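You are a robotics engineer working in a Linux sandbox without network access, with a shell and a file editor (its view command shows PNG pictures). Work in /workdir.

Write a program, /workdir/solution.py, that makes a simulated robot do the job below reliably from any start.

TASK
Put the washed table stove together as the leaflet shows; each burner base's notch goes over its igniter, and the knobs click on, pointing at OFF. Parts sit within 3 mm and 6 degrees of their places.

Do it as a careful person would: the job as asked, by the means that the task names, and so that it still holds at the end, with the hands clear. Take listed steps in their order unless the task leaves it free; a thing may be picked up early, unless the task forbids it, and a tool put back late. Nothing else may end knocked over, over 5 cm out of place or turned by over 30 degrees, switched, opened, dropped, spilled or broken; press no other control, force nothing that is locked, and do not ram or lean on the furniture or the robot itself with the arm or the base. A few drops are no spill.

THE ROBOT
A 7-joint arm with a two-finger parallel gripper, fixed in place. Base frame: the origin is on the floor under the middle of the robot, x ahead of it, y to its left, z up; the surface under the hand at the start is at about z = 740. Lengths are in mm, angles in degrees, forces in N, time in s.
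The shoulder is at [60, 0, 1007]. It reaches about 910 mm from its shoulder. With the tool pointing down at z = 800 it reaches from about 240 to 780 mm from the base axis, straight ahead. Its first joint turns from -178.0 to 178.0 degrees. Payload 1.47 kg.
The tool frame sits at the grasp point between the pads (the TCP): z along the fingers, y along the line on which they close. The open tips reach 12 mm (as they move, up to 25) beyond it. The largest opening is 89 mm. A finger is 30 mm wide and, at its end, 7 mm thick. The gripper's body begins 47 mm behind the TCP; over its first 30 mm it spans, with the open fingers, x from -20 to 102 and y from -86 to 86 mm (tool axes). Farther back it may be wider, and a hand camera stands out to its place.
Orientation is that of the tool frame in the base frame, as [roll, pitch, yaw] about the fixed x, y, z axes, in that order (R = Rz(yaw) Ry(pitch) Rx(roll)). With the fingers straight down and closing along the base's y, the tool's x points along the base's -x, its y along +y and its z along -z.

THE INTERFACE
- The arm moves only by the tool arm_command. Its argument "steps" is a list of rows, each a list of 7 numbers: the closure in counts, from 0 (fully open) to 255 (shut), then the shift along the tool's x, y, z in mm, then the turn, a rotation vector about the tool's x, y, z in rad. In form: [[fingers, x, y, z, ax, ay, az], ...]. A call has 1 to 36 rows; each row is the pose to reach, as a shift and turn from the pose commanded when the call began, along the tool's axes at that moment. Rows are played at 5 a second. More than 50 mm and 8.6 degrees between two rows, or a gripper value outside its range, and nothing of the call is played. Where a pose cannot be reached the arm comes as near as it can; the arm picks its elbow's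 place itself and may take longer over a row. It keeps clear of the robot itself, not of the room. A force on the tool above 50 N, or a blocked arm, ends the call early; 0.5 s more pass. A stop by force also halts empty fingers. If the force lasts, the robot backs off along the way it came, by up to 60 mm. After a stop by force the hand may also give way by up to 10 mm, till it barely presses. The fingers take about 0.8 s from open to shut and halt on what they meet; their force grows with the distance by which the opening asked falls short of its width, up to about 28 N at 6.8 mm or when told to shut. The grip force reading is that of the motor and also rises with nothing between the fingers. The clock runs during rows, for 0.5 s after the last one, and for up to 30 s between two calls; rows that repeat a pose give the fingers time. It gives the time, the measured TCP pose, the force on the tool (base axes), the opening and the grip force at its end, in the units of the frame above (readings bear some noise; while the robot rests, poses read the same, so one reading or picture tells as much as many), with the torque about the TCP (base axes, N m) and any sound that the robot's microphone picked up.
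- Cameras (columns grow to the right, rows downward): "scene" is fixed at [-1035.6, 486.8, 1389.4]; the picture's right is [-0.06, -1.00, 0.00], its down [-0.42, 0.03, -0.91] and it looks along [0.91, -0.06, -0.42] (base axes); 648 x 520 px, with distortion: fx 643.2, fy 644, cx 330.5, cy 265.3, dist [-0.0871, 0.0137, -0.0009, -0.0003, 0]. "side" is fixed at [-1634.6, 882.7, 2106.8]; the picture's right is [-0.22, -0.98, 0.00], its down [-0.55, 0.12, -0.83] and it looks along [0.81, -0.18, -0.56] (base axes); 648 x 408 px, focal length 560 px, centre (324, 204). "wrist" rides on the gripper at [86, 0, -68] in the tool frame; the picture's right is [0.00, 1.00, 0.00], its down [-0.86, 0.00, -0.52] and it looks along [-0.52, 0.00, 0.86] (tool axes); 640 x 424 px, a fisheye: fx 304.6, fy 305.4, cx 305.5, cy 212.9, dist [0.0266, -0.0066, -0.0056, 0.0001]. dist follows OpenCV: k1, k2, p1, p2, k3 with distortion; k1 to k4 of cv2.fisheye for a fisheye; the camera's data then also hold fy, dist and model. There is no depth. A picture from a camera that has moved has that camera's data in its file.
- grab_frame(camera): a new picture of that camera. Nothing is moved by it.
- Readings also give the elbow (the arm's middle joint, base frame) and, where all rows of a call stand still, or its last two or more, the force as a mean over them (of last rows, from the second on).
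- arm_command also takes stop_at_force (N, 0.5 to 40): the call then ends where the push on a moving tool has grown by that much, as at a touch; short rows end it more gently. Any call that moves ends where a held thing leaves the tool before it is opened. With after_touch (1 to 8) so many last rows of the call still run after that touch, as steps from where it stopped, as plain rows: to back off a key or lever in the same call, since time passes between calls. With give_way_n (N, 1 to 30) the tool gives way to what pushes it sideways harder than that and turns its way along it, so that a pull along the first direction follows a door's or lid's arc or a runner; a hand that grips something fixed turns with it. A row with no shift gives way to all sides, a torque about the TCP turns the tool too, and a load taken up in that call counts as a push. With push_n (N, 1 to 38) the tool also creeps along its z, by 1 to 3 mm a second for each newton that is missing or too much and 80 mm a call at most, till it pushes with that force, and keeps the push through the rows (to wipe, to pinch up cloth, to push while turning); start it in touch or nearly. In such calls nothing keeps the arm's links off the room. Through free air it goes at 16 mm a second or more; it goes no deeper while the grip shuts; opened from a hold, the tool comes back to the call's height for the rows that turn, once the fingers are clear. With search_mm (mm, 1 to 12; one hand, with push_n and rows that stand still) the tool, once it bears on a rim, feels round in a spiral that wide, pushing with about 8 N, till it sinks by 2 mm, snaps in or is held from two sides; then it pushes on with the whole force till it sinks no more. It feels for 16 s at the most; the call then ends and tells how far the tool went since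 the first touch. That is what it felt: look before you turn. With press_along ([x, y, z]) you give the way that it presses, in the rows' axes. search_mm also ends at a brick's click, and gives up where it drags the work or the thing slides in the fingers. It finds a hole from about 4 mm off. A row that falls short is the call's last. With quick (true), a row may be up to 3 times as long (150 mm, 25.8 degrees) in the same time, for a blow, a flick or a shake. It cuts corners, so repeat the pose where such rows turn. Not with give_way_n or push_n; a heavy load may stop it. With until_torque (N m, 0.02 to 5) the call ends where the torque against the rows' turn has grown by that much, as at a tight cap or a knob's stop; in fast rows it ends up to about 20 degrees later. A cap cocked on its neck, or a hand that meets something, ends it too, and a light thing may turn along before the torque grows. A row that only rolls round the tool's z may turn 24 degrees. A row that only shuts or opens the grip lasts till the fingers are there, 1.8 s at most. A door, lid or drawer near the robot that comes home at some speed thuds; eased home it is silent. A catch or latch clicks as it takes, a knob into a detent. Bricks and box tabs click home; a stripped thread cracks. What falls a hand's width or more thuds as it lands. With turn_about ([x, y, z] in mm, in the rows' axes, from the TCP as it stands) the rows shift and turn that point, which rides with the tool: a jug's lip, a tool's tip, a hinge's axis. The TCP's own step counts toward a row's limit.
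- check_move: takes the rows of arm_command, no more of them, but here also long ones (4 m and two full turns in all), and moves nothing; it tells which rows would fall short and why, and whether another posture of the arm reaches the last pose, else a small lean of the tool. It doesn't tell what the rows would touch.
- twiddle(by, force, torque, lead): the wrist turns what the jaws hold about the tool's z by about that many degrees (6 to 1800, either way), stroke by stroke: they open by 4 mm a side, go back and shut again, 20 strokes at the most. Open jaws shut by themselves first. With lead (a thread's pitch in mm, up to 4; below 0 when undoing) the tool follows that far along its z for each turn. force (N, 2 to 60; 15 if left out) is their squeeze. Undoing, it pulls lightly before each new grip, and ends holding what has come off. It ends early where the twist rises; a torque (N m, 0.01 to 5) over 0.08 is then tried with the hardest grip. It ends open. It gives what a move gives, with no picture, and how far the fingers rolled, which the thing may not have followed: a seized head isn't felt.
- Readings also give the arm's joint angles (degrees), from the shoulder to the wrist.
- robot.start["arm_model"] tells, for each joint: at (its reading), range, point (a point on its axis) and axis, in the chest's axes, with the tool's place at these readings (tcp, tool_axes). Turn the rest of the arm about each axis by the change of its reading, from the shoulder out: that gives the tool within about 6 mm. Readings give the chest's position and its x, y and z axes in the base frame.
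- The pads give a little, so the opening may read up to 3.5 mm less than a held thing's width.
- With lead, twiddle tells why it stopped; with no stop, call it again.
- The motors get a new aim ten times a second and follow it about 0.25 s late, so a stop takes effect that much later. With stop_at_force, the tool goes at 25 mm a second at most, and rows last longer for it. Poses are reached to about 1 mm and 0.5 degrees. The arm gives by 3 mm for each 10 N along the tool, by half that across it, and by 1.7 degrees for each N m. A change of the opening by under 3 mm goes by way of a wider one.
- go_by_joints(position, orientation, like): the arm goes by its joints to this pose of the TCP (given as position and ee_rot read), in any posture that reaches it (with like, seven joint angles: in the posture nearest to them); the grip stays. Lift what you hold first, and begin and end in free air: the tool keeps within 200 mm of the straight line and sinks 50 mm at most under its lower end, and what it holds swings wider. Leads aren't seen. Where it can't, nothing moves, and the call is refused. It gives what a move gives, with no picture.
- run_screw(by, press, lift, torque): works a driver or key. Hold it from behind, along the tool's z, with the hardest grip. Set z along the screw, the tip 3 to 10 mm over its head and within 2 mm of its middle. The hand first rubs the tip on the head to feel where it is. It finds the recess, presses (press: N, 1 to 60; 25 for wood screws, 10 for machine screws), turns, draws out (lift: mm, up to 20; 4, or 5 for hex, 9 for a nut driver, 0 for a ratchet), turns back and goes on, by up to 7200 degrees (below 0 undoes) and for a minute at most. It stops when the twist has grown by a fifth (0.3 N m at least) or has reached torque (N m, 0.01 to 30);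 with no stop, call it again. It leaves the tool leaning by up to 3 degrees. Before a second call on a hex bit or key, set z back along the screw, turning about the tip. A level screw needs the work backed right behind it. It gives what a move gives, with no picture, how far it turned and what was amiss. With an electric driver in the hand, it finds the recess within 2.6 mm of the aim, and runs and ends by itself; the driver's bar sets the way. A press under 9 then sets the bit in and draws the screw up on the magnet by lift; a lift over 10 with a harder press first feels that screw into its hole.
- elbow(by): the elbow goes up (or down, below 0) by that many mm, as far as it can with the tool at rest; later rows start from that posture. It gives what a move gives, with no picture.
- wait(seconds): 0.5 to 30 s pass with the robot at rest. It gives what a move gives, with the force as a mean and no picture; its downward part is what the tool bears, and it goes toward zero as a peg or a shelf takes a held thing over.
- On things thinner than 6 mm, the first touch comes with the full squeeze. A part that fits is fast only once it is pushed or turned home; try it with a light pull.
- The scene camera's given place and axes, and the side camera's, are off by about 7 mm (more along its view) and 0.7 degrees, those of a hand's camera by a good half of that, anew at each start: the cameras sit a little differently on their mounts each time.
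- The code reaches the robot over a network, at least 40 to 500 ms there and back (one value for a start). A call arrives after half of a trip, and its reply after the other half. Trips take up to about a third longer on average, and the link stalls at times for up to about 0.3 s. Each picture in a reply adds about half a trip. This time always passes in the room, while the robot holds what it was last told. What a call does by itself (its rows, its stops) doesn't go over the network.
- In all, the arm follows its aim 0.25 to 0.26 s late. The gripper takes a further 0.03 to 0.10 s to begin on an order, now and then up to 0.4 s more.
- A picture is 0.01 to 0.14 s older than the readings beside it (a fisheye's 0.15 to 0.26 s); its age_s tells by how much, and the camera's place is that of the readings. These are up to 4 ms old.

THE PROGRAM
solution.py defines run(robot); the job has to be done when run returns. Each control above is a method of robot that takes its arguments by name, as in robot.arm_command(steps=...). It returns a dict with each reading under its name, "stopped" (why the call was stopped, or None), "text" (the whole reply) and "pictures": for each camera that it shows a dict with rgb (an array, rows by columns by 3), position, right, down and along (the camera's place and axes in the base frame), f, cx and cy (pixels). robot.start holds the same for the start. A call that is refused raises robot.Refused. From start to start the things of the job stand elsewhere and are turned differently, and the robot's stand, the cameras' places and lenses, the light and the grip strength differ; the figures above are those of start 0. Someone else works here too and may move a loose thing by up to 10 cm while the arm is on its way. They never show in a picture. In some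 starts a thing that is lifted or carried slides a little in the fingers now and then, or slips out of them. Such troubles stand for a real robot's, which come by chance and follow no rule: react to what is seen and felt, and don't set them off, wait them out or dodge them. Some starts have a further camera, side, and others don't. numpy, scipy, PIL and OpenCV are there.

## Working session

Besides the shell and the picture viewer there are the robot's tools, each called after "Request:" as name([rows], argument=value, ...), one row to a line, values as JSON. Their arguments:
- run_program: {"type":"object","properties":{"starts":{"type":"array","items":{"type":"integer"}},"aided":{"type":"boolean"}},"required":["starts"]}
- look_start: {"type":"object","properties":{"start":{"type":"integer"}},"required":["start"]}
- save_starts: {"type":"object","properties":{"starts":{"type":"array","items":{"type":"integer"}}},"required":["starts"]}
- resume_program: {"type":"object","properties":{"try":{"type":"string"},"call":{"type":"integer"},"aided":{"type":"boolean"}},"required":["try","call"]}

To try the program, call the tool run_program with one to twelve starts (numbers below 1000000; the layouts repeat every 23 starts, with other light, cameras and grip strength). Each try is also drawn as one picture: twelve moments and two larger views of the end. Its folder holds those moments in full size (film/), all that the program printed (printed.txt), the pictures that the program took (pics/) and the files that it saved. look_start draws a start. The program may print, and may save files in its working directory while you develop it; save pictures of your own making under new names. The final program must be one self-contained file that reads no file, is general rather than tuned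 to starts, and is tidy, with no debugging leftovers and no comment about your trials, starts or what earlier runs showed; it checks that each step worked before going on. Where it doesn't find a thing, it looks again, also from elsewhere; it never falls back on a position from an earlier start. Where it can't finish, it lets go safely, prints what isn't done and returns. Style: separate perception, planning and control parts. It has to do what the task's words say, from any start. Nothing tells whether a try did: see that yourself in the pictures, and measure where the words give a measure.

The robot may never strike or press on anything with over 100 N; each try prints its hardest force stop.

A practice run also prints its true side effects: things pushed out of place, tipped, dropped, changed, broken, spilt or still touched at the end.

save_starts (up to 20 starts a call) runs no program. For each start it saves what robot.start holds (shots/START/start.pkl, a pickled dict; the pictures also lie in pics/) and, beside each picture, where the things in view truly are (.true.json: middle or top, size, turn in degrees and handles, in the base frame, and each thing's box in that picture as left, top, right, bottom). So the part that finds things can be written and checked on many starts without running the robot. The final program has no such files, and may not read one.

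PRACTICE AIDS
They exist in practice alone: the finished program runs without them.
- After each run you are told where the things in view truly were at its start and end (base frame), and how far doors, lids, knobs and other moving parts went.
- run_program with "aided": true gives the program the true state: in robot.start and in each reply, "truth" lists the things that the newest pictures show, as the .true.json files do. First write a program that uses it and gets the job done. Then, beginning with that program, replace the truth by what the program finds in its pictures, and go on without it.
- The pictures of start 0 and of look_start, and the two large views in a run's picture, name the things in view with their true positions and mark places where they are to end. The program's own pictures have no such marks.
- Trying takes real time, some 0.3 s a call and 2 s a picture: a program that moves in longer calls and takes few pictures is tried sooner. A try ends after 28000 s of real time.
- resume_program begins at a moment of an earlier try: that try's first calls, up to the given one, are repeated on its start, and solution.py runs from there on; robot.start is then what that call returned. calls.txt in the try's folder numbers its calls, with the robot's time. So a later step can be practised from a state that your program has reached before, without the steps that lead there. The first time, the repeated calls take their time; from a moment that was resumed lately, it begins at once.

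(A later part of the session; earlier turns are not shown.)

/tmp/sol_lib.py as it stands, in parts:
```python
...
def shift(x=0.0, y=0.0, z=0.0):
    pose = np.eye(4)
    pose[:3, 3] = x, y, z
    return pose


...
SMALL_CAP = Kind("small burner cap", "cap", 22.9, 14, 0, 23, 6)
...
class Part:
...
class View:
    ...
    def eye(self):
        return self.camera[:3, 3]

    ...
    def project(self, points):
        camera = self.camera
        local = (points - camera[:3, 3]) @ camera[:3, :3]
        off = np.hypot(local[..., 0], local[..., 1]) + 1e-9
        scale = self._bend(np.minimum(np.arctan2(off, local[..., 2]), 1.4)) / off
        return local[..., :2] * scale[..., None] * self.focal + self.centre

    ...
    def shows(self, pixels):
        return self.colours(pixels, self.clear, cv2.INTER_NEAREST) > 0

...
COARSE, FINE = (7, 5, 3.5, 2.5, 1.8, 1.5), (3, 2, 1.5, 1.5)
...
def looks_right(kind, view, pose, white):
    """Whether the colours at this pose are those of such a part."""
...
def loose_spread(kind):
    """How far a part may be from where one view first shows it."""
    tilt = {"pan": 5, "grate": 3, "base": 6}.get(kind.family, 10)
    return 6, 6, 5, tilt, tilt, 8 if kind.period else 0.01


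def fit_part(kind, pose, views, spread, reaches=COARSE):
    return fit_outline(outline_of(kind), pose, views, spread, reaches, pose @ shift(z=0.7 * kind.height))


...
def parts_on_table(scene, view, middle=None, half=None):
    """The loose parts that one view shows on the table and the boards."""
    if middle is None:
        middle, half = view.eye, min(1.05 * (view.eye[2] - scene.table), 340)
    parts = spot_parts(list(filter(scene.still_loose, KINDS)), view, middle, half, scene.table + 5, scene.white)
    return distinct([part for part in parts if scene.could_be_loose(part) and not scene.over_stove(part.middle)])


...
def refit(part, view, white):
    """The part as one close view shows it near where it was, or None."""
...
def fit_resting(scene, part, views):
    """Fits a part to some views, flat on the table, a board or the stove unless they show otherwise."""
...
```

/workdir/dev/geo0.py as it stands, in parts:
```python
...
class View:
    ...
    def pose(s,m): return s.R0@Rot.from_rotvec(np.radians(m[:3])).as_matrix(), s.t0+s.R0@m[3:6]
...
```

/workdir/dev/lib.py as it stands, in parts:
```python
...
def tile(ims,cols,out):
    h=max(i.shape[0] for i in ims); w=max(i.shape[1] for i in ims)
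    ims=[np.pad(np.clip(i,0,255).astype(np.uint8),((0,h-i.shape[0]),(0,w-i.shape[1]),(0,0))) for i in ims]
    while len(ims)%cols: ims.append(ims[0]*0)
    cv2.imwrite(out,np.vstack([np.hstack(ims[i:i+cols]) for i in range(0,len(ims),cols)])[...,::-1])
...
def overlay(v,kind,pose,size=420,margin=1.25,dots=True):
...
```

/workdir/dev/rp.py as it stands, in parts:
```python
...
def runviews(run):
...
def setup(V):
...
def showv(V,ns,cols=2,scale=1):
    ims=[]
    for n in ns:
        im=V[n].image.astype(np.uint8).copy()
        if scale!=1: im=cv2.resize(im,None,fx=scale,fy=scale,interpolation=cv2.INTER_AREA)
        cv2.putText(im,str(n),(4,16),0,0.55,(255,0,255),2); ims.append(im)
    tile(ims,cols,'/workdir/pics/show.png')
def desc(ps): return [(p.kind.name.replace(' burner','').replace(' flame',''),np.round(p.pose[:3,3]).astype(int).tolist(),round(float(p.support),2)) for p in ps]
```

```bash
cd /workdir && sed -n 400,749p src/b_percept.py
```

```text
                    block = np.hstack([twist_rows(points, slopes[:, k], stove),
                                       -twist_rows(points, slopes[:, k], view.camera)])
                    rows.append(block * weights[:, None])
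                    targets.append(misses[:, k] * weights)
        state += np.linalg.lstsq(np.vstack(rows), np.concatenate(targets), rcond=None)[0]
        stove = start @ twist(state[:6])
        mount[:] = start_mount @ twist(state[6:])
    return fit_outline(bare_stove_outline, stove, views, (3, 3, 3, 0.02, 0.02, 1), FINE,
                       mount_spread=(3, 3, 3, 0.5, 0.5, 0.5))


def white_balance(stove, views):
    """The tint of the light, from the stove's white top where that is not overexposed."""
    points = apply(stove, grid(np.linspace(-190, 190, 40), np.linspace(-215, 90, 32), 0))
    colours = np.vstack([view.colours(pixels)[view.shows(pixels)] for view in views for pixels in [view.project(points)]])
    colours = colours[(colours.max(1) < max(240, np.percentile(colours.max(1), 10))) & (colours.max(1) > 90)]
    return np.median(colours / colours[:, :1], axis=0) if len(colours) else np.ones(3)


def edge_share(scene, views, poses, points, across):
    """For each pose, how much of a line through these points of its frame lies on edges in the views."""
    world = np.einsum("pij,nj->pni", poses[:, :3, :3], points) + poses[:, None, :3, 3]
    step = (poses[:, :3, :3] @ across)[:, None]
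    total, count = 0.0, 0.5 * len(points)
    for view in views:
        inside, outside = (view.project(world + way * step) for way in (-1, 1))
        shown = view.shows(inside) & ~scene.hides(world, view.eye)
        change = (view.colours(outside) - view.colours(inside)).mean(-1)
        total += np.abs((shown * change / (np.abs(change) + 8)).sum(1))
        count += shown.sum(1)
    return total / count


def find_leaflet(scene, views):
    """The leaflet's pose, from its front edge and then its two sides; None if they don't show."""
    ys, yaws, xs = np.arange(115, 280, 2.0), np.arange(-24, 24, 0.75), np.arange(-110, 110, 1.5)
    fronts = np.array([scene.stove @ level_pose((0, y, -STOVE_HEIGHT), yaw) for y in ys for yaw in yaws])
    scores = edge_share(scene, views, fronts, grid(np.linspace(-160, 160, 16), (0,), 1)[0], 2 * Y)
    scores = scores.reshape(len(ys), -1).astype(np.float32)
    peaks = np.flatnonzero(scores >= cv2.dilate(scores, np.ones((5, 5), np.uint8)))
    side = np.outer(np.linspace(10, 160, 10), (0, LEAFLET_SLOPE, 1))
    best = 0.0, None
    for peak in sorted(peaks, key=lambda index: -scores.flat[index])[:8]:
        poses = np.array([fronts[peak] @ shift(x) for x in xs])
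        sides = sum(edge_share(scene, views, poses, side + way * LEAFLET_HALF * X, 2 * X) for way in (-1, 1))
        best = max(best, ((scores.flat[peak] + sides.max()) / 3, poses[sides.argmax()]), key=lambda pair: pair[0])
    log('leaflet', best[0], (inverse(scene.stove) @ best[1])[:3, 3], wrap(bearing(best[1][:3, 1]) - scene.back)) #DBG
    return best[1] if best[0] > 0.3 else None


# ======================================================================================
# Perception: finding the loose parts
# ======================================================================================


def is_teal(colours, white):
    red, green, _ = np.moveaxis(colours / white, -1, 0)
    return green > 1.2 * red + 2


def is_glare(colours):
    return colours[..., 0] > 225


def is_brass(colours, white):
    """Where brass glares its red is clipped, and only green against blue still tells."""
    _, green, blue = np.moveaxis(colours / white, -1, 0)
    return (brassiness(colours, white) > 0.3) | (is_glare(colours) & (blue < 0.87 * green))


def board_points(scene, views, middle):
    """Points of the drying boards round a place."""
    steps = np.arange(-90, 91, 3.0)
    points = grid(middle[0] + steps, middle[1] + steps, scene.table + BOARD_HEIGHT)
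    teal = np.zeros(points.shape[:2], np.uint8)
    for view in views:
        pixels = view.project(points)
        teal |= is_teal(view.colours(pixels), scene.white) & view.shows(pixels)
    return points[cv2.morphologyEx(teal, cv2.MORPH_OPEN, np.ones((2, 2), np.uint8)) > 0]


class Chart:
    """A view redrawn as a map of the level plane at the height z, and the edges' directions in it."""

    STEP = 1.25

    def __init__(self, view, middle, half, z):
        steps = np.arange(-half, half + 0.1, self.STEP)
        self.points = grid(middle[0] + steps, middle[1] + steps, z)
        pixels = view.project(self.points)
        self.shown = cv2.erode(view.shows(pixels).astype(np.uint8), np.ones((3, 3), np.uint8)).astype(np.float32)
        self.image = cv2.GaussianBlur(view.colours(pixels), (0, 0), 0.9)
        dx, dy = (cv2.Sobel(self.image, cv2.CV_32F, *order) / 8 for order in ((1, 0), (0, 1)))
        weight = self.shown / ((dx * dx + dy * dy).sum(2) + 30)
        self.doubled = (dx * dx - dy * dy).sum(2) * weight, 2 * (dx * dy).sum(2) * weight

    @staticmethod
    def _match(image, kernel):
        return cv2.filter2D(image, -1, kernel.astype(np.float32), borderType=cv2.BORDER_CONSTANT)

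    def _kernel_axes(self, radius):
        steps = np.arange(-int(radius / self.STEP) - 3, int(radius / self.STEP) + 4) * self.STEP
        return np.meshgrid(steps, steps)

    def circles(self, radius):
        """For each place, how much of a circle round it lies on edges."""
        x, y = self._kernel_axes(radius)
        band, angle = np.exp(-(np.hypot(x, y) - radius) ** 2), 2 * np.arctan2(y, x)
        band /= band.sum()
        score = self._match(self.doubled[0], band * np.cos(angle)) + self._match(self.doubled[1], band * np.sin(angle))
        return score / np.maximum(self._match(self.shown, band), 0.7)

    def dark_lines(self):
        grey = self.image @ np.float32(OFF_DARK)
        closed = cv2.morphologyEx(grey, cv2.MORPH_CLOSE, cv2.getStructuringElement(cv2.MORPH_ELLIPSE, (13, 13)))
        return cv2.GaussianBlur(np.clip((closed - grey) / (0.3 * closed + 10), 0, 1) * self.shown, (0, 0), 1.0)

    def wires(self, lines, segments):
        """For each place, how much of these segments round it lies on dark lines."""
        x, _ = self._kernel_axes(GRATE.radius)
        kernel = np.zeros(x.shape, np.float32)
        for ends in segments[:, :, :2] / self.STEP + len(x) // 2:
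            cv2.line(kernel, *(tuple(int(round(c)) for c in end) for end in ends), 1.0)
        return self._match(lines, kernel / kernel.sum())

    def peaks(self, score, least, most):
        rows, columns = np.nonzero((score >= cv2.dilate(score, np.ones((17, 17), np.uint8))) & (score > least))
        order = np.argsort(-score[rows, columns])[:most]
        return list(zip(rows[order], columns[order]))


def top_colours(view, pose, radii, z):
    """The colours on circles of a part's top, as far as they are in sight."""
    pixels = view.project(apply(pose, np.multiply.outer(radii, radial(np.arange(0, 360, 15.0))) + z * Z))
    colours = view.colours(pixels)[view.shows(pixels)]
    return colours if len(colours) else np.zeros((1, 3))


def turned_to_notch(kind, view, pose):
    angles = np.arange(0, 360, 3.0)
    radii = kind.radius - np.array([2.0, 3.5, 5.0])
    pixels = view.project(apply(pose, np.multiply.outer(radii, radial(angles)) + BASE_BODY * Z))
    red = np.log(view.colours(pixels)[..., 0].mean(0) + 20)
    half = int(np.degrees(NOTCH_HALF / kind.radius) / 3)
    within = np.mean([np.roll(red, k) for k in range(-half, half + 1)], axis=0)
    beside = np.array([np.roll(red, half + 4), np.roll(red, -half - 4)])
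    contrast = np.maximum(beside.min(0) - within, 0.6 * (within - beside.max(0)))
    return pose @ spin(Z * angles[np.argmax(contrast * view.shows(pixels).all(0))])


def turned_to_pointer(view, pose):
    """The knob turned and tilted so that its white stripe is where the view shows one."""
    offsets = grid(np.arange(-7, 7.1), np.arange(-7, 7.1), 0).reshape(-1, 3)
    offsets = offsets[np.linalg.norm(offsets, axis=1) <= 7.2]
    yaws = np.arange(0, 360, 7.5)
    marks = grid(np.linspace(2.5, 13.5, 5), (0, -3.8, 3.8), KNOB_STRIPE)
    points = np.stack([apply(spin(Z * yaw), marks) for yaw in yaws])[:, None] + offsets[None, :, None, None]
    grey = view.colours(view.project(apply(pose, points)).reshape(len(yaws), -1, 2)).mean(-1).reshape(points.shape[:-1])
    contrast = (grey[:, :, 0] - grey[:, :, 1:].max(2)).mean(-1) * (1 - 0.01 * np.linalg.norm(offsets, axis=1))
    turn, offset = np.unravel_index(contrast.argmax(), contrast.shape)
    tilt = np.degrees(np.cross(Z, offsets[offset]) / (KNOB.height - 6))
    return pose @ shift(z=6) @ spin(tilt) @ shift(z=-6) @ spin(Z * yaws[turn])


def looks_right(kind, view, pose, white):
    """Whether the colours at this pose are those of such a part."""
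    if kind is GRATE:
        return True
    around = np.percentile(top_colours(view, pose, (kind.radius + 8, kind.radius + 16), 0).mean(1), 80)
    if kind is KNOB:
        skirt = np.median(top_colours(view, pose, (11, 15), KNOB_SKIRT).mean(1))
        stripe = view.colours(view.project(apply(pose, grid((4, 8, 12), (0,), KNOB_STRIPE)))).mean()
        return skirt < 1.1 * around and stripe > 1.4 * skirt + 15
    radii, z = {"pan": ((34, 42, 48), 1.5), "base": ((kind.bore + 7, kind.radius - 3), BASE_BODY),
                "ring": ((kind.bore + 2.5, kind.radius - 2.5), kind.height),
                "cap": ((3, 0.4 * kind.radius, 0.75 * kind.radius), kind.height)}[kind.family]
    colours = top_colours(view, pose, radii, z)
    brass, teal, glare = is_brass(colours, white), is_teal(colours, white), is_glare(colours)
    if kind.family == "ring":
        return brass.mean() > 0.2 and (brass | glare).mean() > 0.7
    if kind.family == "cap":
        grey = colours.mean(1)
        dark = np.median(grey) < 1.35 * around and np.percentile(grey, 20) < 135
        return dark and brass.mean() < 0.1 and teal.mean() < 0.15 and glare.mean() < 0.25
    return brass.mean() < 0.3 and teal.mean() < 0.25


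def loose_spread(kind):
    """How far a part may be from where one view first shows it."""
    tilt = {"pan": 5, "grate": 3, "base": 6}.get(kind.family, 10)
    return 6, 6, 5, tilt, tilt, 8 if kind.period else 0.01


def fit_part(kind, pose, views, spread, reaches=COARSE):
    return fit_outline(outline_of(kind), pose, views, spread, reaches, pose @ shift(z=0.7 * kind.height))


def first_guesses(kinds, view, middle, half, floor):
    """Level poses, standing on the height `floor`, at which the kinds' main edges show."""
    chart = Chart(view, middle, half, floor + 11)
    for kind in kinds:
        if kind is GRATE:
            charts = [Chart(view, middle, half, floor + z) for z in (3, PRONG_HEIGHT)]
            lines = [each.dark_lines() for each in charts]
            yaws = np.arange(0, 90, 3.0)
            scores = np.array([sum(share * each.wires(dark, apply(spin(Z * yaw), GRATE_WIRES[first::4]))
                                   for share, each, dark, first in zip((0.6, 0.4), charts, lines, (0, 3))) for yaw in yaws])
            for peak in chart.peaks(scores.max(0), 0.33, 3):
                yield kind, level_pose((*chart.points[peak][:2], floor), yaws[scores[:, peak[0], peak[1]].argmax()])
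            continue
        score = chart.circles(kind.radius - (kind is PAN))
        if kind.family == "ring":
            score = (score + chart.circles(kind.bore)) / 2
        for peak in chart.peaks(score, 0.36, 8):
            yield kind, shift(*chart.points[peak][:2], floor)


def spot_parts(kinds, view, middle, half, floor, white):
    """The parts of these kinds that one view shows within a square of the plane at the height `floor`."""
    parts = []
    for kind, pose in first_guesses(kinds, view, middle, half, floor):
        if kind is KNOB:
            pose = turned_to_pointer(view, pose)
        if not looks_right(kind, view, pose, white):
            continue
        reaches = np.maximum(np.array((4, 3, 2, 1.5, 1, 1)) / view.mm_per_pixel(pose[:3, 3]), 1.5).round(1)
        if kind.family == "base":
            pose = fit_part(kind, pose, [view], loose_spread(kind)[:5] + (0.01,), reaches[:3]).pose
            pose = turned_to_notch(kind, view, pose)
        fit = fit_part(kind, pose, [view], loose_spread(kind), reaches)
        if fit.support > 0.6 and fit.seen > 0.55 and looks_right(kind, view, fit.pose, white):
            sight = unit(view.eye - fit.pose[:3, 3])
            parts.append(Part(kind, fit.pose, fit.support - 0.3 * (1 - fit.seen) - 0.3 * (1 - sight[2])))
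    return parts


def overlap(a, b):
    if (a.kind is GRATE) != (b.kind is GRATE):
        return False
    return apart(a.pose, b.pose) < 0.6 * (a.kind.radius + b.kind.radius)


def distinct(parts):
    """Of candidates that claim the same place, the best."""
    kept = []
    for part in sorted(parts, key=lambda part: -part.support - 0.15 * (part.kind is PAN)):
        if not any(overlap(part, other) for other in kept):
            kept.append(part)
    return kept


def parts_on_table(scene, view, middle=None, half=None):
    """The loose parts that one view shows on the table and the boards."""
    if middle is None:
        middle, half = view.eye, min(1.05 * (view.eye[2] - scene.table), 340)
    parts = spot_parts(list(filter(scene.still_loose, KINDS)), view, middle, half, scene.table + 5, scene.white)
    return distinct([part for part in parts if scene.could_be_loose(part) and not scene.over_stove(part.middle)])


def parts_on_stove(scene, view, kind):
    """The parts of one kind that lie on the stove without having been put in place."""
    parts = []
    for floor in (3, 14, 26) if kind.radius < 40 else (5,):
        parts += spot_parts([kind], view, scene.at(0, -26), 215, scene.top + floor, scene.white)
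    return distinct([part for part in parts if scene.could_be_loose(part) and scene.over_stove(part.middle)])


# ======================================================================================
# Perception: a part from close by
# ======================================================================================


def refit(part, view, white):
    """The part as one close view shows it near where it was, or None."""
    near = spot_parts([part.kind], view, part.middle, part.kind.radius + 45, part.pose[2, 3], white)
    fit = fit_part(part.kind, part.pose, [view], loose_spread(part.kind))
    if fit.seen > 0.55 and fit.support > 0.6 and looks_right(part.kind, view, fit.pose, white):
        near.append(Part(part.kind, fit.pose, fit.support))
    near = [other for other in near if apart(other.pose, part.pose) < 25]
    return max(near, key=lambda other: other.support, default=None)


def fit_resting(scene, part, views):
    """Fits a part to some views, flat on the table, a board or the stove unless they show otherwise."""
    kind = part.kind
    free = fit_part(kind, part.pose, views, loose_spread(kind), (12,) + COARSE)
    floor = min((scene.table, scene.table + BOARD_HEIGHT, scene.top), key=lambda z: abs(z - free.pose[2, 3]))
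    start = level_pose((*apply(free.pose, Z * 0.7 * kind.height)[:2], floor), tilt_and_yaw(free.pose)[1])
    flat = fit_part(kind, start, views, (2, 2, 0.05, 0.05, 0.05, 3 if kind.period else 0.01), FINE)
    return flat if abs(free.pose[2, 3] - floor) < 2.5 and flat.support > free.support - 0.08 else free


def fit_held(kind, view, hand, spread, reaches=FINE, drop=0.0):
    """Fits the part between the pads; `spread` is in the tool's axes, about the pads."""
    pads = view.tool @ shift(z=tip_reach(view.opening) - 5)
    return fit_outline(outline_of(kind), shift(z=-drop) @ view.tool @ inverse(hand), [view], spread, reaches, pads)


def hand_after_closing(kind, view, hand):
    """The tool's pose in the part's frame once the pads have closed on it and pushed it between them."""
    fit = fit_held(kind, view, hand, (1, 1.5, 0.3, 0.7, 0.7, 2 if kind.period else 1), (5,) + FINE)
    log(' closed', dev_rel(view.tool, hand, fit)) #DBG
    if fit.support > 0.55 and fit.seen > 0.4:
        return inverse(fit.pose) @ view.tool
    return hand_after_carrying(kind, view, hand)


def turned_in_hand(kind, view, pose):
    """The held part turned to where the sides of its notch or stripe show, if they have clearly moved."""
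    def share(turn):
        turned = pose @ spin(Z * turn)
        samples = outline_of(kind)(apply(inverse(turned), view.eye))
        sides = samples[np.abs(samples[:, 3]) > 0.9999]
        offsets, _, _, found = match_edges(view, placed(sides[np.abs(sides[:, 1]) < 4], turned), 1.5)
        return (found & (np.abs(offsets) < 1.2)).mean()

    shares = {turn: share(turn) for turn in range(-24, 25)}
    turn = max(shares, key=lambda turn: shares[turn] - 0.005 * abs(turn))
    log(' turned', turn, shares[turn], shares[0]) #DBG
    return pose @ spin(Z * turn) if shares[turn] > max(0.55, shares[0] + 0.33 + 0.005 * abs(turn)) else pose


def hand_after_carrying(kind, view, hand):
    """The tool's pose in the part's frame, which may have slid down, swung or turned."""
    swing = 4 if kind.radius > 40 else 1.5
    spread = (0.6, 0.6, 2, 3 if kind is GRATE else 1, swing, {"base": 0.2, "knob": 3}.get(kind.family, 1.5))
    best = -np.inf, None
    for drop, reaches in [(0, FINE)] + [(drop, (4,) + FINE) for drop in (2.5, 5, 7.5, 10)] + [(0, (14, 10) + COARSE)]:
        fit = fit_held(kind, view, hand, np.multiply(spread, 3 if reaches[0] > 4 else 1), reaches, drop)
        merit = fit.support - 0.01 * drop - 0.1 * (reaches[0] > 4)
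        best = max(best, (merit, fit), key=lambda pair: pair[0])
        if best[0] > 0.75:
            break
    log(' hover', dev_rel(view.tool, hand, best[1]), view.opening) #DBG
    pose = best[1].pose if best[1].support > 0.5 else view.tool @ inverse(hand)
    return inverse(turned_in_hand(kind, view, pose) if kind.period == 360 else pose) @ view.tool


def fit_placed(part, place, views):
    """Fits a part that has been set down, both from where it was let go and from its place."""
    spread = (3, 3, 3, 4, 4, 5 if part.kind.period else 0.01)
    starts = part.pose, level_pose(place[:3, 3], tilt_and_yaw(part.pose)[1])
    return max((fit_part(part.kind, start, views, spread) for start in starts), key=lambda fit: fit.support)


def is_seated(kind, pose, seat):
    miss = inverse(seat) @ pose
    turned = abs(wrap(tilt_and_yaw(miss)[1], kind.period)) if kind.period else 0
    level = tilt_of(miss) < min(4.5, 120 / kind.radius)
    return level and np.linalg.norm(miss[:2, 3]) < 2.4 and abs(miss[2, 3]) < 1.9 and turned < 5
```

```bash
cd /workdir && cat dev/rp.py; cat dev/build.sh; ls dev; sed -n 160,215p runs/032_start315/calls.txt | cut -c1-170; ls runs/032_start315/pics/*wrist.png | tail -62 | xargs -n1 basename | tr '\n' ' '
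```

```text
# offline views from an unaided run's pics
from lib import *
import json
from PIL import Image
def runviews(run):
    run=glob.glob('/workdir/runs/'+run+'*')[0]; V={}; mount=np.eye(4)
    c,s=np.cos(np.radians(CAMERA_SLANT)),np.sin(np.radians(CAMERA_SLANT))
    M=shift(*CAMERA_PLACE); M[:3,:3]=np.array([[0,1,0],[-c,0,-s],[-s,0,c]]).T
    for f in sorted(glob.glob(run+'/pics/*_wrist.json')):
        n=int(os.path.basename(f)[:3]); d=json.load(open(f)); d['rgb']=np.array(Image.open(f[:-4]+'png').convert('RGB'))
        C=shift(*d['position']); C[:3,:3]=np.array([d[k] for k in('right','down','along')]).T
        T=C@inverse(M); v=View(d,T,T,89,mount); v.n=n; V[n]=v
    return V
def setup(V):
    ns=sorted(V)[1:]
    for i,n in enumerate(ns):
        st=find_bare_stove(V[n])
        if st is not None: break
    cal=[V[n] for n in ns[i+1:i+7]]
    fit=calibrate(st,cal); sc=Scene(fit.pose); sc.white=white_balance(fit.pose,cal)
    for v in V.values(): v.scene=sc
    return sc,ns[i+7:]
def showv(V,ns,cols=2,scale=1):
    ims=[]
    for n in ns:
        im=V[n].image.astype(np.uint8).copy()
        if scale!=1: im=cv2.resize(im,None,fx=scale,fy=scale,interpolation=cv2.INTER_AREA)
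        cv2.putText(im,str(n),(4,16),0,0.55,(255,0,255),2); ims.append(im)
    tile(ims,cols,'/workdir/pics/show.png')
def desc(ps): return [(p.kind.name.replace(' burner','').replace(' flame',''),np.round(p.pose[:3,3]).astype(int).tolist(),round(float(p.support),2)) for p in ps]
#!/bin/bash
# usage: build.sh            -> clean build
#        build.sh dev [more] -> with the practice hook and log lines
cd /workdir
if [ "$1" = dev ]; then shift; cat src/[a-z]_*.py dev/hook.py "$@" > solution.py; else cat src/[a-z]_*.py | grep -v '#DBG$' > solution.py; fi
python3 -c "import ast;ast.parse(open('/workdir/solution.py').read())"; wc -l solution.py
ba0.py
base.py
build.sh
crop.py
geo0.py
hook.py
layouts.pkl
lib.py
lint.py
m10.npy
mont.py
orth.py
prof.py
rp.py
score.py
show.py
solution_v1.py
solution_v2.py
sub.py
t1.py
t10.py
t11.py
t12.py
t13.py
t14.py
t15.py
t16.py
t17.py
t18.py
t19.py
t2.py
t20.py
t21.py
t22.py
t3.py
t30.py
t31.py
t32.py
t33.py
t34.py
t35.py
t36.py
t37.py
t38.py
t39.py
t4.py
t5.py
t6.py
t7.py
t8.py
t9.py
x_ins.py
x_slip.py
x_small.py
x_survey.py
x_unroll.py
160 344.6 s grab_frame
161 349.6 s arm_command
162 349.9 s grab_frame
163 351.7 s arm_command
164 354.8 s arm_command
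165 355.2 s grab_frame
166 360.2 s arm_command
167 360.5 s grab_frame
168 362.6 s arm_command
169 365.1 s arm_command
170 365.5 s grab_frame
171 371.2 s arm_command
172 371.6 s grab_frame
173 377.5 s arm_command
174 378.7 s elbow
175 379.0 s grab_frame
176 381.9 s arm_command
177 383.1 s elbow
178 383.4 s grab_frame
179 385.7 s arm_command
180 386.0 s grab_frame
181 391.6 s arm_command
182 392.9 s elbow
183 393.3 s grab_frame
184 400.1 s arm_command
185 401.9 s arm_command
186 403.1 s elbow
187 403.4 s grab_frame
188 410.6 s arm_command
189 412.4 s arm_command
190 414.4 s elbow
191 414.7 s grab_frame
192 421.6 s arm_command
193 421.9 s grab_frame
194 427.3 s arm_command
195 427.7 s grab_frame
196 433.6 s arm_command
197 434.0 s grab_frame
198 436.9 s arm_command
199 437.2 s grab_frame
200 440.4 s arm_command
201 440.7 s grab_frame
202 447.1 s arm_command
203 447.4 s grab_frame
204 453.5 s arm_command
205 454.0 s grab_frame
206 459.6 s arm_command
207 460.0 s grab_frame
208 465.3 s arm_command
209 465.6 s grab_frame
210 471.2 s arm_command
211 471.6 s grab_frame
212 477.6 s arm_command
213 477.9 s grab_frame
214 484.4 s arm_command
215 484.7 s grab_frame
193_wrist.png 196_wrist.png 199_wrist.png 201_wrist.png 204_wrist.png 207_wrist.png 210_wrist.png 213_wrist.png 215_wrist.png 219_wrist.png 223_wrist.png 228_wrist.png 230_wrist.png 232_wrist.png 234_wrist.png 237_wrist.png 239_wrist.png 241_wrist.png 243_wrist.png 245_wrist.png 248_wrist.png 250_wrist.png 252_wrist.png 254_wrist.png 256_wrist.png 259_wrist.png 261_wrist.png 263_wrist.png 265_wrist.png 269_wrist.png 271_wrist.png 273_wrist.png 275_wrist.png 277_wrist.png 279_wrist.png 282_wrist.png 284_wrist.png 286_wrist.png 288_wrist.png 290_wrist.png 292_wrist.png 295_wrist.png 297_wrist.png 299_wrist.png 301_wrist.png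 303_wrist.png 305_wrist.png 309_wrist.png 312_wrist.png 315_wrist.png 317_wrist.png 320_wrist.png 323_wrist.png 325_wrist.png 327_wrist.png 330_wrist.png 333_wrist.png 336_wrist.png 338_wrist.png 340_wrist.png 342_wrist.png 344_wrist.png 
```

```bash
cd /workdir/dev && cat lib.py | head -40; cat > t40.py <<'E'
from rp import *
V=runviews('032_start315'); sc,rest=setup(V)
print(sc.stove[:3,3],sc.back,sc.white)
cap=np.array([564,297,755.])
for n in sorted(V):
    v=V[n]; d=np.linalg.norm(v.eye-cap); px=v.project(cap[None])
    if n>=165 and n<260: print(n,v.eye.round(),round(d),px.round(), v.shows(px[None]))
E
python3 t40.py
```

```text
import sys,os; sys.path.insert(0,'/workdir'); os.environ['OMP_NUM_THREADS']='1'
import glob,pickle,time,importlib.util
_src=''.join(l for f in sorted(glob.glob('/workdir/src/[a-z]_*.py')) for l in open(f) if not l.rstrip().endswith('#DBG'))
open('/tmp/sol_lib.py','w').write(_src) if not os.path.exists('/tmp/sol_lib.py') or open('/tmp/sol_lib.py').read()!=_src else None
sys.path.insert(0,'/tmp')
from sol_lib import *
np.set_printoptions(suppress=True,linewidth=200,precision=2)
def loadv(run,n,mount=None):
    d=pickle.load(open(f'{run}/v{n:03d}.pkl','rb')); v=View(d['pic'],d['tool'],d.get('reading'),d['opening'],d['mount'] if mount is None else mount); v.truth=d['truth']; v.n=n; v.extra=d; return v
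def loadrun(run):
    c=pickle.load(open(run+'/cal.pkl','rb')); V=[loadv(run,n,c['mount']) for n in c['n']]
    T={}
    for v in V:
        for t in v.truth or []: T[(t['name'],tuple(t['centre']))]=t
    return c['stove'],V,list(T.values())
def tile(ims,cols,out):
    h=max(i.shape[0] for i in ims); w=max(i.shape[1] for i in ims)
    ims=[np.pad(np.clip(i,0,255).astype(np.uint8),((0,h-i.shape[0]),(0,w-i.shape[1]),(0,0))) for i in ims]
    while len(ims)%cols: ims.append(ims[0]*0)
    cv2.imwrite(out,np.vstack([np.hstack(ims[i:i+cols]) for i in range(0,len(ims),cols)])[...,::-1])
KN={k.name:k for k in KINDS}
def overlay(v,kind,pose,size=420,margin=1.25,dots=True):
    S=placed(outline_of(kind)(apply(inverse(pose),v.eye)),pose); px=v.project(S[:,:3])
    c=(px.min(0)+px.max(0))/2; h=max((px.max(0)-px.min(0)).max()/2*margin,30); k=size/2/h
    M=np.array([[k,0,size/2-k*c[0]],[0,k,size/2-k*c[1]]]); im=cv2.warpAffine(v.image,M,(size,size),flags=cv2.INTER_CUBIC).clip(0,255).astype(np.uint8)
    off,_,seen,found=match_edges(v,S,1.5)
    if dots:
      for p,s,f,o in zip(px@M[:,:2].T+M[:,2],seen,found,off):
        cv2.circle(im,tuple(np.round(p*16).astype(int)),20,(0,0,255) if not s else (0,255,0) if f and abs(o)<1 else (255,0,0),-1,cv2.LINE_AA,4)
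    cv2.putText(im,str(v.n),(4,16),0,0.55,(255,0,255),2); return im
def scene_of(run):
    l=[x for x in open(run+'/log.txt') if ' stove [' in x][0]; n=int(l.split()[0][1:]); a=l.replace('[',' ').replace(']',' ').split()
    st=level_pose([float(x) for x in a[2:5]],float(a[5])-90)
    return Scene(st,white_balance(st,[loadv(run,k) for k in range(max(1,n-5),n+1)]))
[308.68 407.95 806.16] 44.99543633821324 [1.   0.92 0.83]
169 [447. 395. 960.] 256 [[513.  37.]] [[ True]]
171 [379. 340. 975.] 290 [[500.  51.]] [[ True]]
174 [201. 667. 911.] 541 [[693. 112.]] [[False]]
176 [213. 751. 885.] 589 [[572. 378.]] [[False]]
180 [212. 750. 846.] 581 [[582. 396.]] [[False]]
184 [276. 558. 947.] 433 [[619. 211.]] [[False]]
189 [278. 556. 967.] 440 [[614. 204.]] [[False]]
191 [241. 479. 989.] 438 [[612. 221.]] [[False]]
193 [558. 291. 913.] 159 [[312. 139.]] [[ True]]
196 [648. 326. 887.] 159 [[303. 228.]] [[ True]]
199 [564. 297. 908.] 153 [[304. 153.]] [[ True]]
201 [648. 327. 887.] 159 [[303. 228.]] [[ True]]
204 [ 522.   69. 1025.] 356 [[93. 93.]] [[ True]]
207 [ 671.  233. 1024.] 296 [[201. 238.]] [[ True]]
210 [484. 113. 906.] 251 [[ 22. 204.]] [[ True]]
213 [553. 134. 888.] 211 [[20.  3.]] [[False]]
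215 [ 484.  116. 1049.] 354 [[156.  43.]] [[ True]]
219 [449. 240. 996.] 273 [[462.  29.]] [[ True]]
223 [518. -12. 995.] 394 [[204. 310.]] [[ True]]
228 [ 189.  291. 1024.] 462 [[576. 268.]] [[ True]]
230 [ 112.  749. 1025.] 694 [[565. 407.]] [[False]]
232 [ -31.  622. 1026.] 730 [[586. 393.]] [[False]]
234 [ 219.  458. 1041.] 477 [[589. 199.]] [[ True]]
237 [ 357.  319. 1042.] 355 [[494. 187.]] [[ True]]
239 [ 265.  183. 1026.] 419 [[552. 262.]] [[ True]]
241 [ 402.   78. 1025.] 384 [[322. -93.]] [[False]]
243 [ 593.  -45. 1025.] 437 [[ 31. 218.]] [[ True]]
245 [ 763.  126. 1025.] 376 [[126. 312.]] [[False]]
248 [ 685.  317. 1025.] 297 [[267. 278.]] [[ True]]
250 [ 522.  196. 1026.] 292 [[220.  72.]] [[ True]]
252 [ 400.  500. 1023.] 374 [[529. 233.]] [[ True]]
254 [ -23.  502. 1024.] 677 [[609. 346.]] [[False]]
256 [  97.  622. 1023.] 629 [[590. 354.]] [[False]]
259 [ 216.  784. 1025.] 657 [[550. 410.]] [[False]]
```

```bash
cd /workdir/dev && cat > t40.py <<'E'
from rp import *
V=runviews('032_start315'); sc,rest=setup(V)
showv(V,[193,196,199,201,204,207],2)
E
python3 t40.py
```

```text
(no output)
```

View /workdir/pics/show.png

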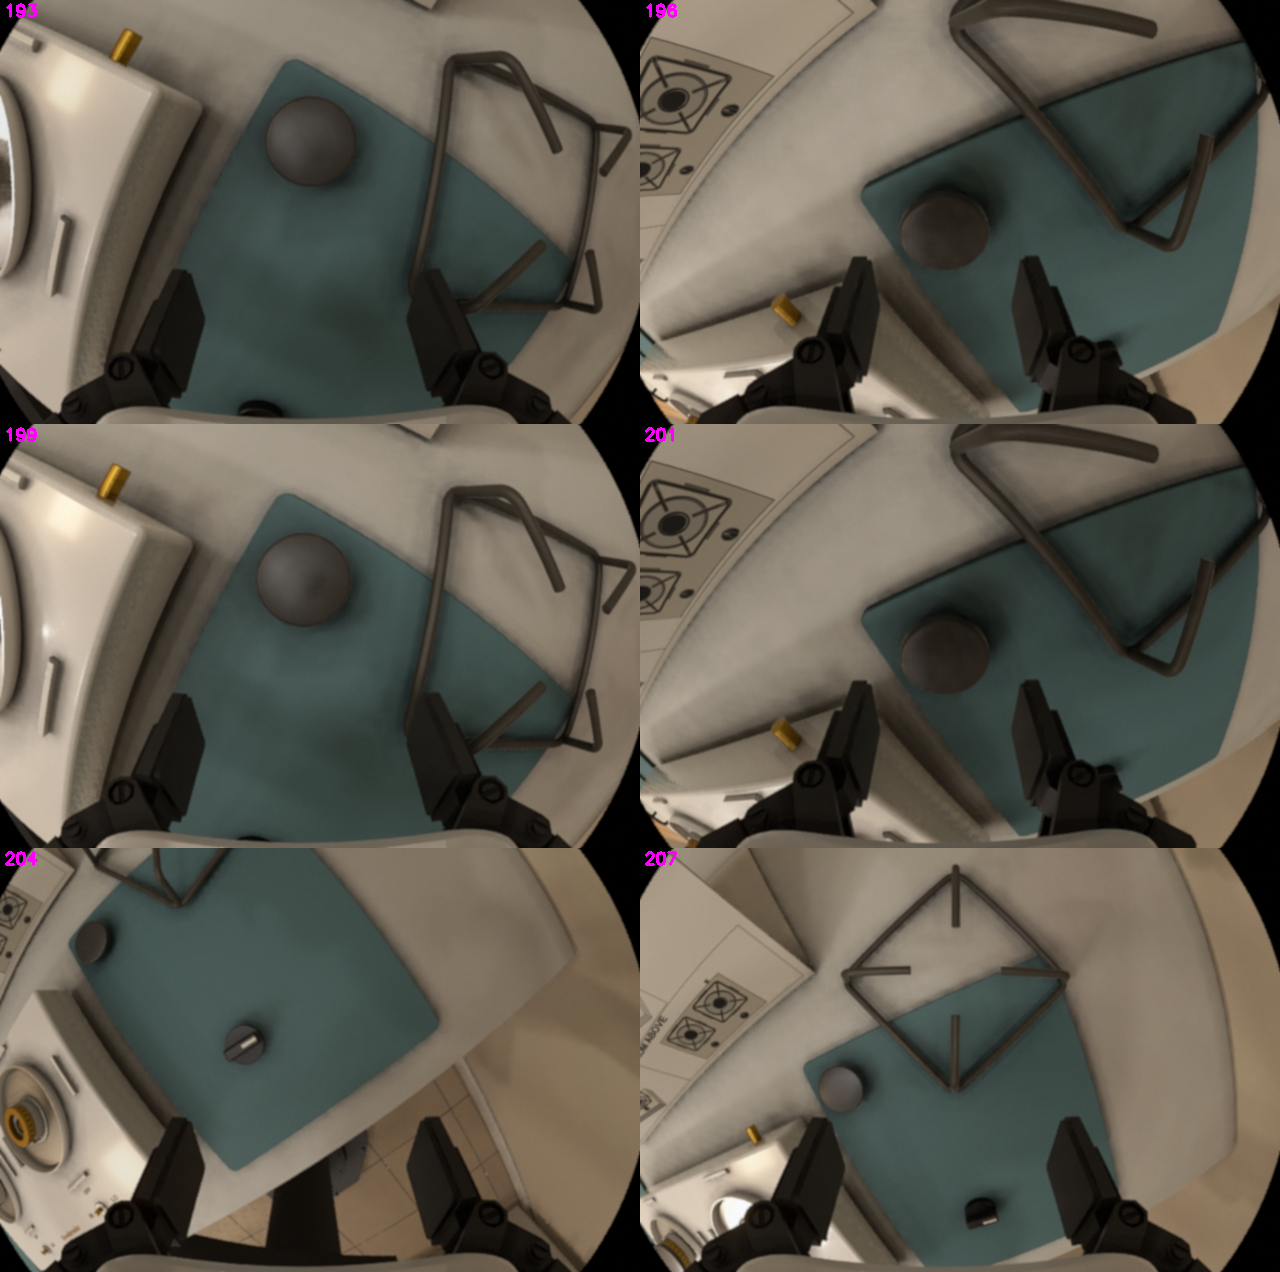

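```bash
cd /workdir/dev && cat > t40.py <<'E'
from rp import *
V=runviews('032_start315'); sc,rest=setup(V)
true=shift(564,297,748)
ims=[]
for a,b in ((193,196),(199,201)):
    p=Part(SMALL_CAP,true.copy())
    s=refit(p,V[a],sc.white); print('refit',s.pose[:3,3],s.support)
    p.pose=fit_resting(sc,s,[V[a]]).pose
    f=fit_resting(sc,p,[V[a],V[b]]); print('two',f.pose[:3,3],f.support,f.seen)
    for n in (a,b): ims.append(overlay(V[n],SMALL_CAP,f.pose))
tile(ims,2,'/workdir/pics/show.png')
cap=np.array([564,297,755.])
for n in sorted(V):
    v=V[n]; px=v.project(cap[None])
    if n>=193 and v.shows(px[None])[0,0]:
        ps=[p for p in parts_on_table(sc,v) if p.kind is SMALL_CAP]
        f=fit_part(SMALL_CAP,true,[v],loose_spread(SMALL_CAP),FINE)
        print(n,round(np.linalg.norm(v.eye-cap)),desc(ps),'| truefit %.2f %.2f'%(f.support,f.seen),looks_right(SMALL_CAP,v,true,sc.white))
E
python3 t40.py
```

```text
refit [562.64 295.12 748.65] 0.75
two [563.03 296.24 748.14] 0.4305555555555556 1.0
refit [563.48 296.97 748.09] 0.7083333333333334
two [563.26 296.32 748.14] 0.4305555555555556 1.0
193 159 [('small cap', [563, 295, 749], 0.75)] | truefit 0.75 1.00 True
196 159 [] | truefit 0.44 1.00 True
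199 153 [('small cap', [563, 297, 748], 0.71)] | truefit 0.71 1.00 True
201 159 [] | truefit 0.42 1.00 True
204 356 [('small cap', [563, 304, 744], 0.65)] | truefit 0.76 1.00 True
207 296 [('small cap', [482, 114, 745], 0.56)] | truefit 0.44 1.00 True
210 251 [('small cap', [560, 289, 751], 0.53)] | truefit 0.67 0.83 True
215 354 [('small cap', [566, 302, 740], 0.87)] | truefit 0.92 1.00 True
219 273 [('small cap', [568, 298, 741], 0.87)] | truefit 0.91 0.96 True
223 394 [] | truefit 0.53 0.53 True
228 462 [] | truefit 0.79 0.67 True
234 477 [] | truefit 1.00 0.54 True
237 355 [('small cap', [570, 296, 740], 0.82)] | truefit 1.00 1.00 True
239 419 [('small cap', [561, 295, 749], 0.65)] | truefit 0.81 1.00 True
243 437 [] | truefit 0.58 1.00 True
248 297 [('small cap', [560, 296, 744], 0.63)] | truefit 0.61 1.00 True
250 292 [('small cap', [565, 299, 741], 0.83)] | truefit 0.85 1.00 True
252 374 [('small cap', [568, 290, 742], 0.87)] | truefit 0.94 0.92 True
273 328 [('small cap', [559, 305, 740], 0.7)] | truefit 0.54 1.00 True
275 332 [('small cap', [555, 297, 743], 0.57)] | truefit 0.54 1.00 True
282 481 [] | truefit 0.95 0.60 True
284 359 [('small cap', [567, 294, 744], 0.84)] | truefit 0.98 0.79 True
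290 454 [] | truefit 0.71 1.00 True
295 281 [('small cap', [561, 289, 739], 0.88)] | truefit 0.75 1.00 True
297 254 [('small cap', [562, 296, 747], 0.62), ('small cap', [482, 114, 745], 0.59)] | truefit 0.50 1.00 True
303 353 [('small cap', [566, 303, 739], 0.84)] | truefit 0.90 1.00 True
305 272 [('small cap', [568, 298, 741], 0.86)] | truefit 0.90 0.93 True
312 451 [] | truefit 0.76 1.00 True
315 735 [] | truefit 0.00 0.00 True
317 689 [] | truefit 0.90 0.57 True
342 153 [] | truefit 0.43 1.00 True
344 151 [] | truefit 0.42 1.00 True
```

View /workdir/pics/show.png

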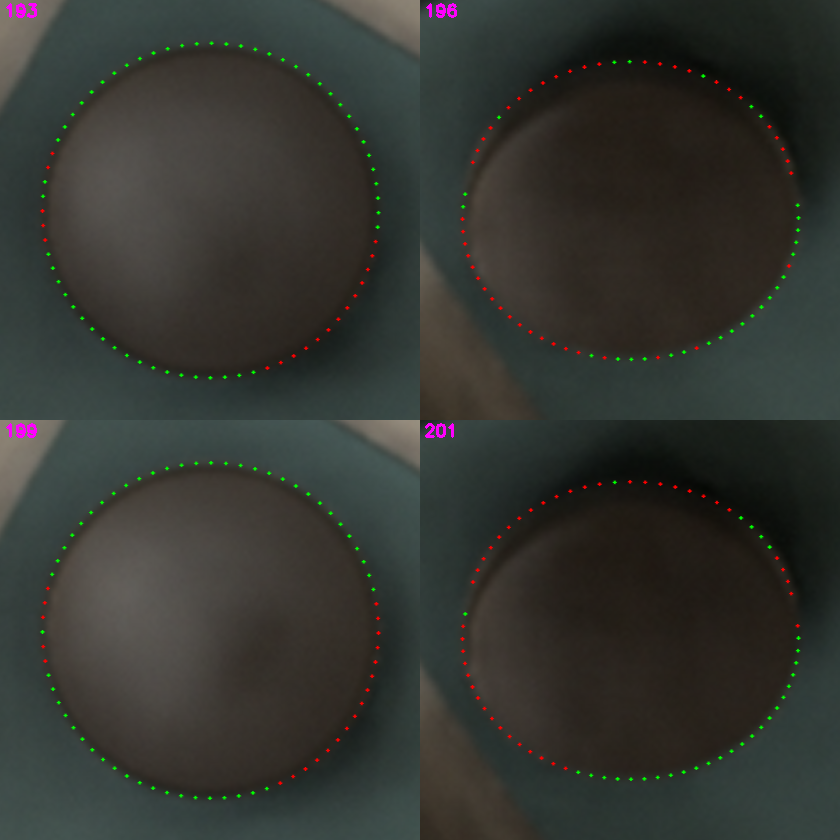

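```bash
cd /workdir && cat src/d_control.py && tail -48 runs/032_start307/calls.txt | tr '\n' ';'; ls runs/032_start307/pics/*wrist.png | tail -22 | xargs -n1 basename | tr '\n' ' '
```

```text
# ======================================================================================
# Control
# ======================================================================================


class Trouble(Exception):
    """A step did not work out; it may be tried again."""


class Stuck(Exception):
    """The job cannot be finished."""


class Arm:
    """Moves the hand in straight lines and takes its pictures.

    Single readings scatter round the commanded pose, so `aim` follows that pose by dead reckoning
    and is only drawn toward them, the more so the greater its variance `doubt` has grown."""

    MOST_ROWS, ROW_TURN, DRIFT = 34, 7.8, 0.004

    def __init__(self, robot):
        self.robot = robot
        self.reading = robot.start
        self.reach = Reach(robot.start)
        self.mount = np.eye(4)
        self.camera_place, self.offset = CAMERA_PLACE, np.zeros(3)
        self.counts = 0
        self.aim, self.doubt = self.tool, 1.0
        self.snaps = 0

    @property
    def tool(self):
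        pose = shift(*(self.reading["position"] + self.offset))
        pose[:3, :3] = Rotation.from_euler("xyz", self.reading["ee_rot"], degrees=True).as_matrix()
        return pose

    @property
    def opening(self):
        return float(self.reading["grip_width"])

    @property
    def roll(self):
        """How far the upper arm has rolled from the posture with the elbow up."""
        return abs(self.reading["joint angles"][2])

    def look(self):
        picture = self.robot.grab_frame(camera="wrist")["pictures"]["wrist"]
        reading = self.tool
        tool = moved_to(reading, picture["position"] - reading[:3, :3] @ self.camera_place)
        return dev_save(View(picture, tool, reading, self.opening, self.mount), picture) #DBG
        return View(picture, tool, reading, self.opening, self.mount)

    def match_readings(self, views):
        """Takes out the steady offset between the tool's readings and the camera's given places."""
        rows = [np.hstack([view.reading[:3, :3], np.eye(3)]) for view in views] + [0.5 * np.eye(3, 6)]
        gaps = [view.given[:3, 3] - view.reading[:3, 3] for view in views] + [0.5 * CAMERA_PLACE]
        self.camera_place, offset = np.linalg.lstsq(np.vstack(rows), np.concatenate(gaps), rcond=None)[0].reshape(2, 3)
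        self.offset = self.offset + offset
        self.aim = shift(*offset) @ self.aim

    def _call(self, control, aim=None, **arguments):
        try:
            self.reading = reading = control(**arguments)
        except self.robot.Refused as refusal:
            raise Trouble(f"a move was refused ({refusal})") from refusal
        self.snaps += "snap" in str(reading.get("heard"))
        miss = inverse(aim) @ self.tool if aim is not None else None
        if miss is None or reading["stopped"] or np.linalg.norm(miss[:3, 3]) > 7 or np.linalg.norm(turn_vector(miss)) > 1.5:
            self.aim, self.doubt = self.tool, 2.0
            return
        way = np.linalg.norm(aim[:3, 3] - self.aim[:3, 3])
        self.doubt += (self.DRIFT * way) ** 2 + 0.3
        trust = self.doubt / (self.doubt + 1 + way / 50)
        self.aim = aim @ twist(np.r_[trust * miss[:3, 3], 0.35 * turn_vector(miss)])
        self.doubt *= 1 - trust

    def _play(self, poses, **options):
        back = inverse(self.aim)
        rows = [[self.counts, *map(float, local[:3, 3]), *map(float, np.radians(turn_vector(local)))]
                for local in (back @ pose for pose in poses)]
        self._call(self.robot.arm_command, poses[-1], steps=rows, **options)

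    def _check_arrival(self, goal, within=8.0):
        if self.reading["stopped"]:
            raise Trouble("the arm was " + self.reading["stopped"])
        miss = inverse(goal) @ self.tool
        if np.linalg.norm(miss[:3, 3]) > within or np.linalg.norm(turn_vector(miss)) > 3:
            raise Trouble("the arm fell short of its aim")

    def follow(self, waypoints, step=45.0, rest=1):
        """Goes through the waypoints; raises Trouble if the arm is stopped or falls short."""
        poses = self.reach.path([self.aim] + list(waypoints), step, self.ROW_TURN)
        while poses:
            back = inverse(self.aim)
            turned = [np.linalg.norm(turn_vector(back @ pose)) > 165 for pose in poses[:self.MOST_ROWS]]
            count = turned.index(True) if any(turned) else len(turned)
            rows, poses = poses[:count], poses[count:]
            self._play(rows + rows[-1:] * (0 if poses else rest))
            self._check_arrival(rows[-1])

    def probe(self, goal, force, step):
        """Goes slowly toward the goal; tells whether it met something on the way."""
        step = max(step, np.linalg.norm(goal[:3, 3] - self.aim[:3, 3]) / (self.MOST_ROWS - 1))
        poses = self.reach.path([self.aim, goal], step, self.ROW_TURN)
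        self._play(poses + poses[-1:], stop_at_force=force)
        if "force" in (self.reading["stopped"] or ""):
            return True
        self._check_arrival(goal, 4 + 0.45 * force)
        return False

    def _push_down(self, poses, force, **options):
        self._play(poses, push_n=force, press_along=(self.aim[:3, :3].T @ -Z).tolist(), **options)
        self.aim = moved_to(self.aim, (*self.aim[:2, 3], self.tool[2, 3]))

    def wiggle_in(self, radius, force):
        """Pushes down lightly while going round in circles that widen and close again."""
        shares = np.linspace(0, 1, self.MOST_ROWS)
        offsets = radial(1440 * shares) * radius * np.sqrt(4 * shares * (1 - shares))[:, None]
        self._push_down([shift(*offset) @ self.aim for offset in offsets], force)

    def feel_in(self, width, force):
        """Feels round in a spiral for the place where the held part sinks."""
        self._push_down([self.aim] * 3, force, search_mm=width)
        self.aim = self.tool
        log(' feel', self.reading['text'].split('chest axes')[1][56:].split('truth')[0].replace('\n', ' | ')[:260]) #DBG

    def swing_to(self, pose):
        """Goes by the joints, to the posture with the elbow up."""
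        angles = Rotation.from_matrix(pose[:3, :3]).as_euler("xyz", degrees=True)
        joints = self.reach.joints(pose)
        if joints is None:
            raise Trouble("the pose is out of reach")
        self._call(self.robot.go_by_joints, position=pose[:3, 3].tolist(), orientation=angles.tolist(), like=joints.tolist())
        self._check_arrival(pose)

    def lift_elbow(self):
        """Brings the elbow back up if it has wandered off to one side."""
        if self.roll > 40:
            log(' elbow', self.reading["joint angles"][2]) #DBG
            with suppress(Trouble):
                self._call(self.robot.elbow, self.aim, by=200)

    def set_opening(self, opening):
        """Sets the opening for the moves that follow."""
        self.counts = int(np.clip(round((FULL_OPENING + 0.6 - opening) / 0.352), 0, 255))

    def grip(self, opening):
        self.set_opening(opening)
        self._play([self.aim] * 3)
256 489.9 s grab_frame;257 492.5 s arm_command;258 492.7 s grab_frame;259 494.6 s arm_command;260 494.8 s grab_frame;261 497.1 s arm_command;262 497.3 s grab_frame;263 500.5 s arm_command;264 500.6 s grab_frame;265 506.0 s arm_command;266 507.4 s elbow;267 507.6 s grab_frame;268 509.1 s arm_command;269 511.5 s arm_command;270 513.2 s arm_command;271 513.4 s grab_frame;272 514.8 s arm_command;273 517.3 s arm_command;274 517.6 s grab_frame;275 518.8 s arm_command;276 521.4 s arm_command;277 528.8 s arm_command;278 530.8 s arm_command;279 532.8 s arm_command;280 533.0 s grab_frame;281 535.3 s arm_command;282 535.6 s grab_frame;283 538.5 s arm_command;284 538.7 s grab_frame;285 540.5 s arm_command;286 540.8 s grab_frame;287 543.4 s arm_command;288 543.6 s grab_frame;289 545.4 s arm_command;290 545.6 s grab_frame;291 548.2 s arm_command;292 548.4 s grab_frame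;293 551.3 s arm_command;294 551.5 s grab_frame;295 554.3 s arm_command;296 554.5 s grab_frame;297 556.4 s arm_command;298 556.6 s grab_frame;299 561.7 s arm_command;300 565.6 s arm_command;301 567.0 s elbow;302 567.1 s grab_frame;303 569.9 s arm_command;280_wrist.png 284_wrist.png 288_wrist.png 295_wrist.png 297_wrist.png 299_wrist.png 301_wrist.png 303_wrist.png 306_wrist.png 311_wrist.png 314_wrist.png 320_wrist.png 322_wrist.png 324_wrist.png 327_wrist.png 329_wrist.png 331_wrist.png 333_wrist.png 335_wrist.png 337_wrist.png 339_wrist.png 343_wrist.png 
```

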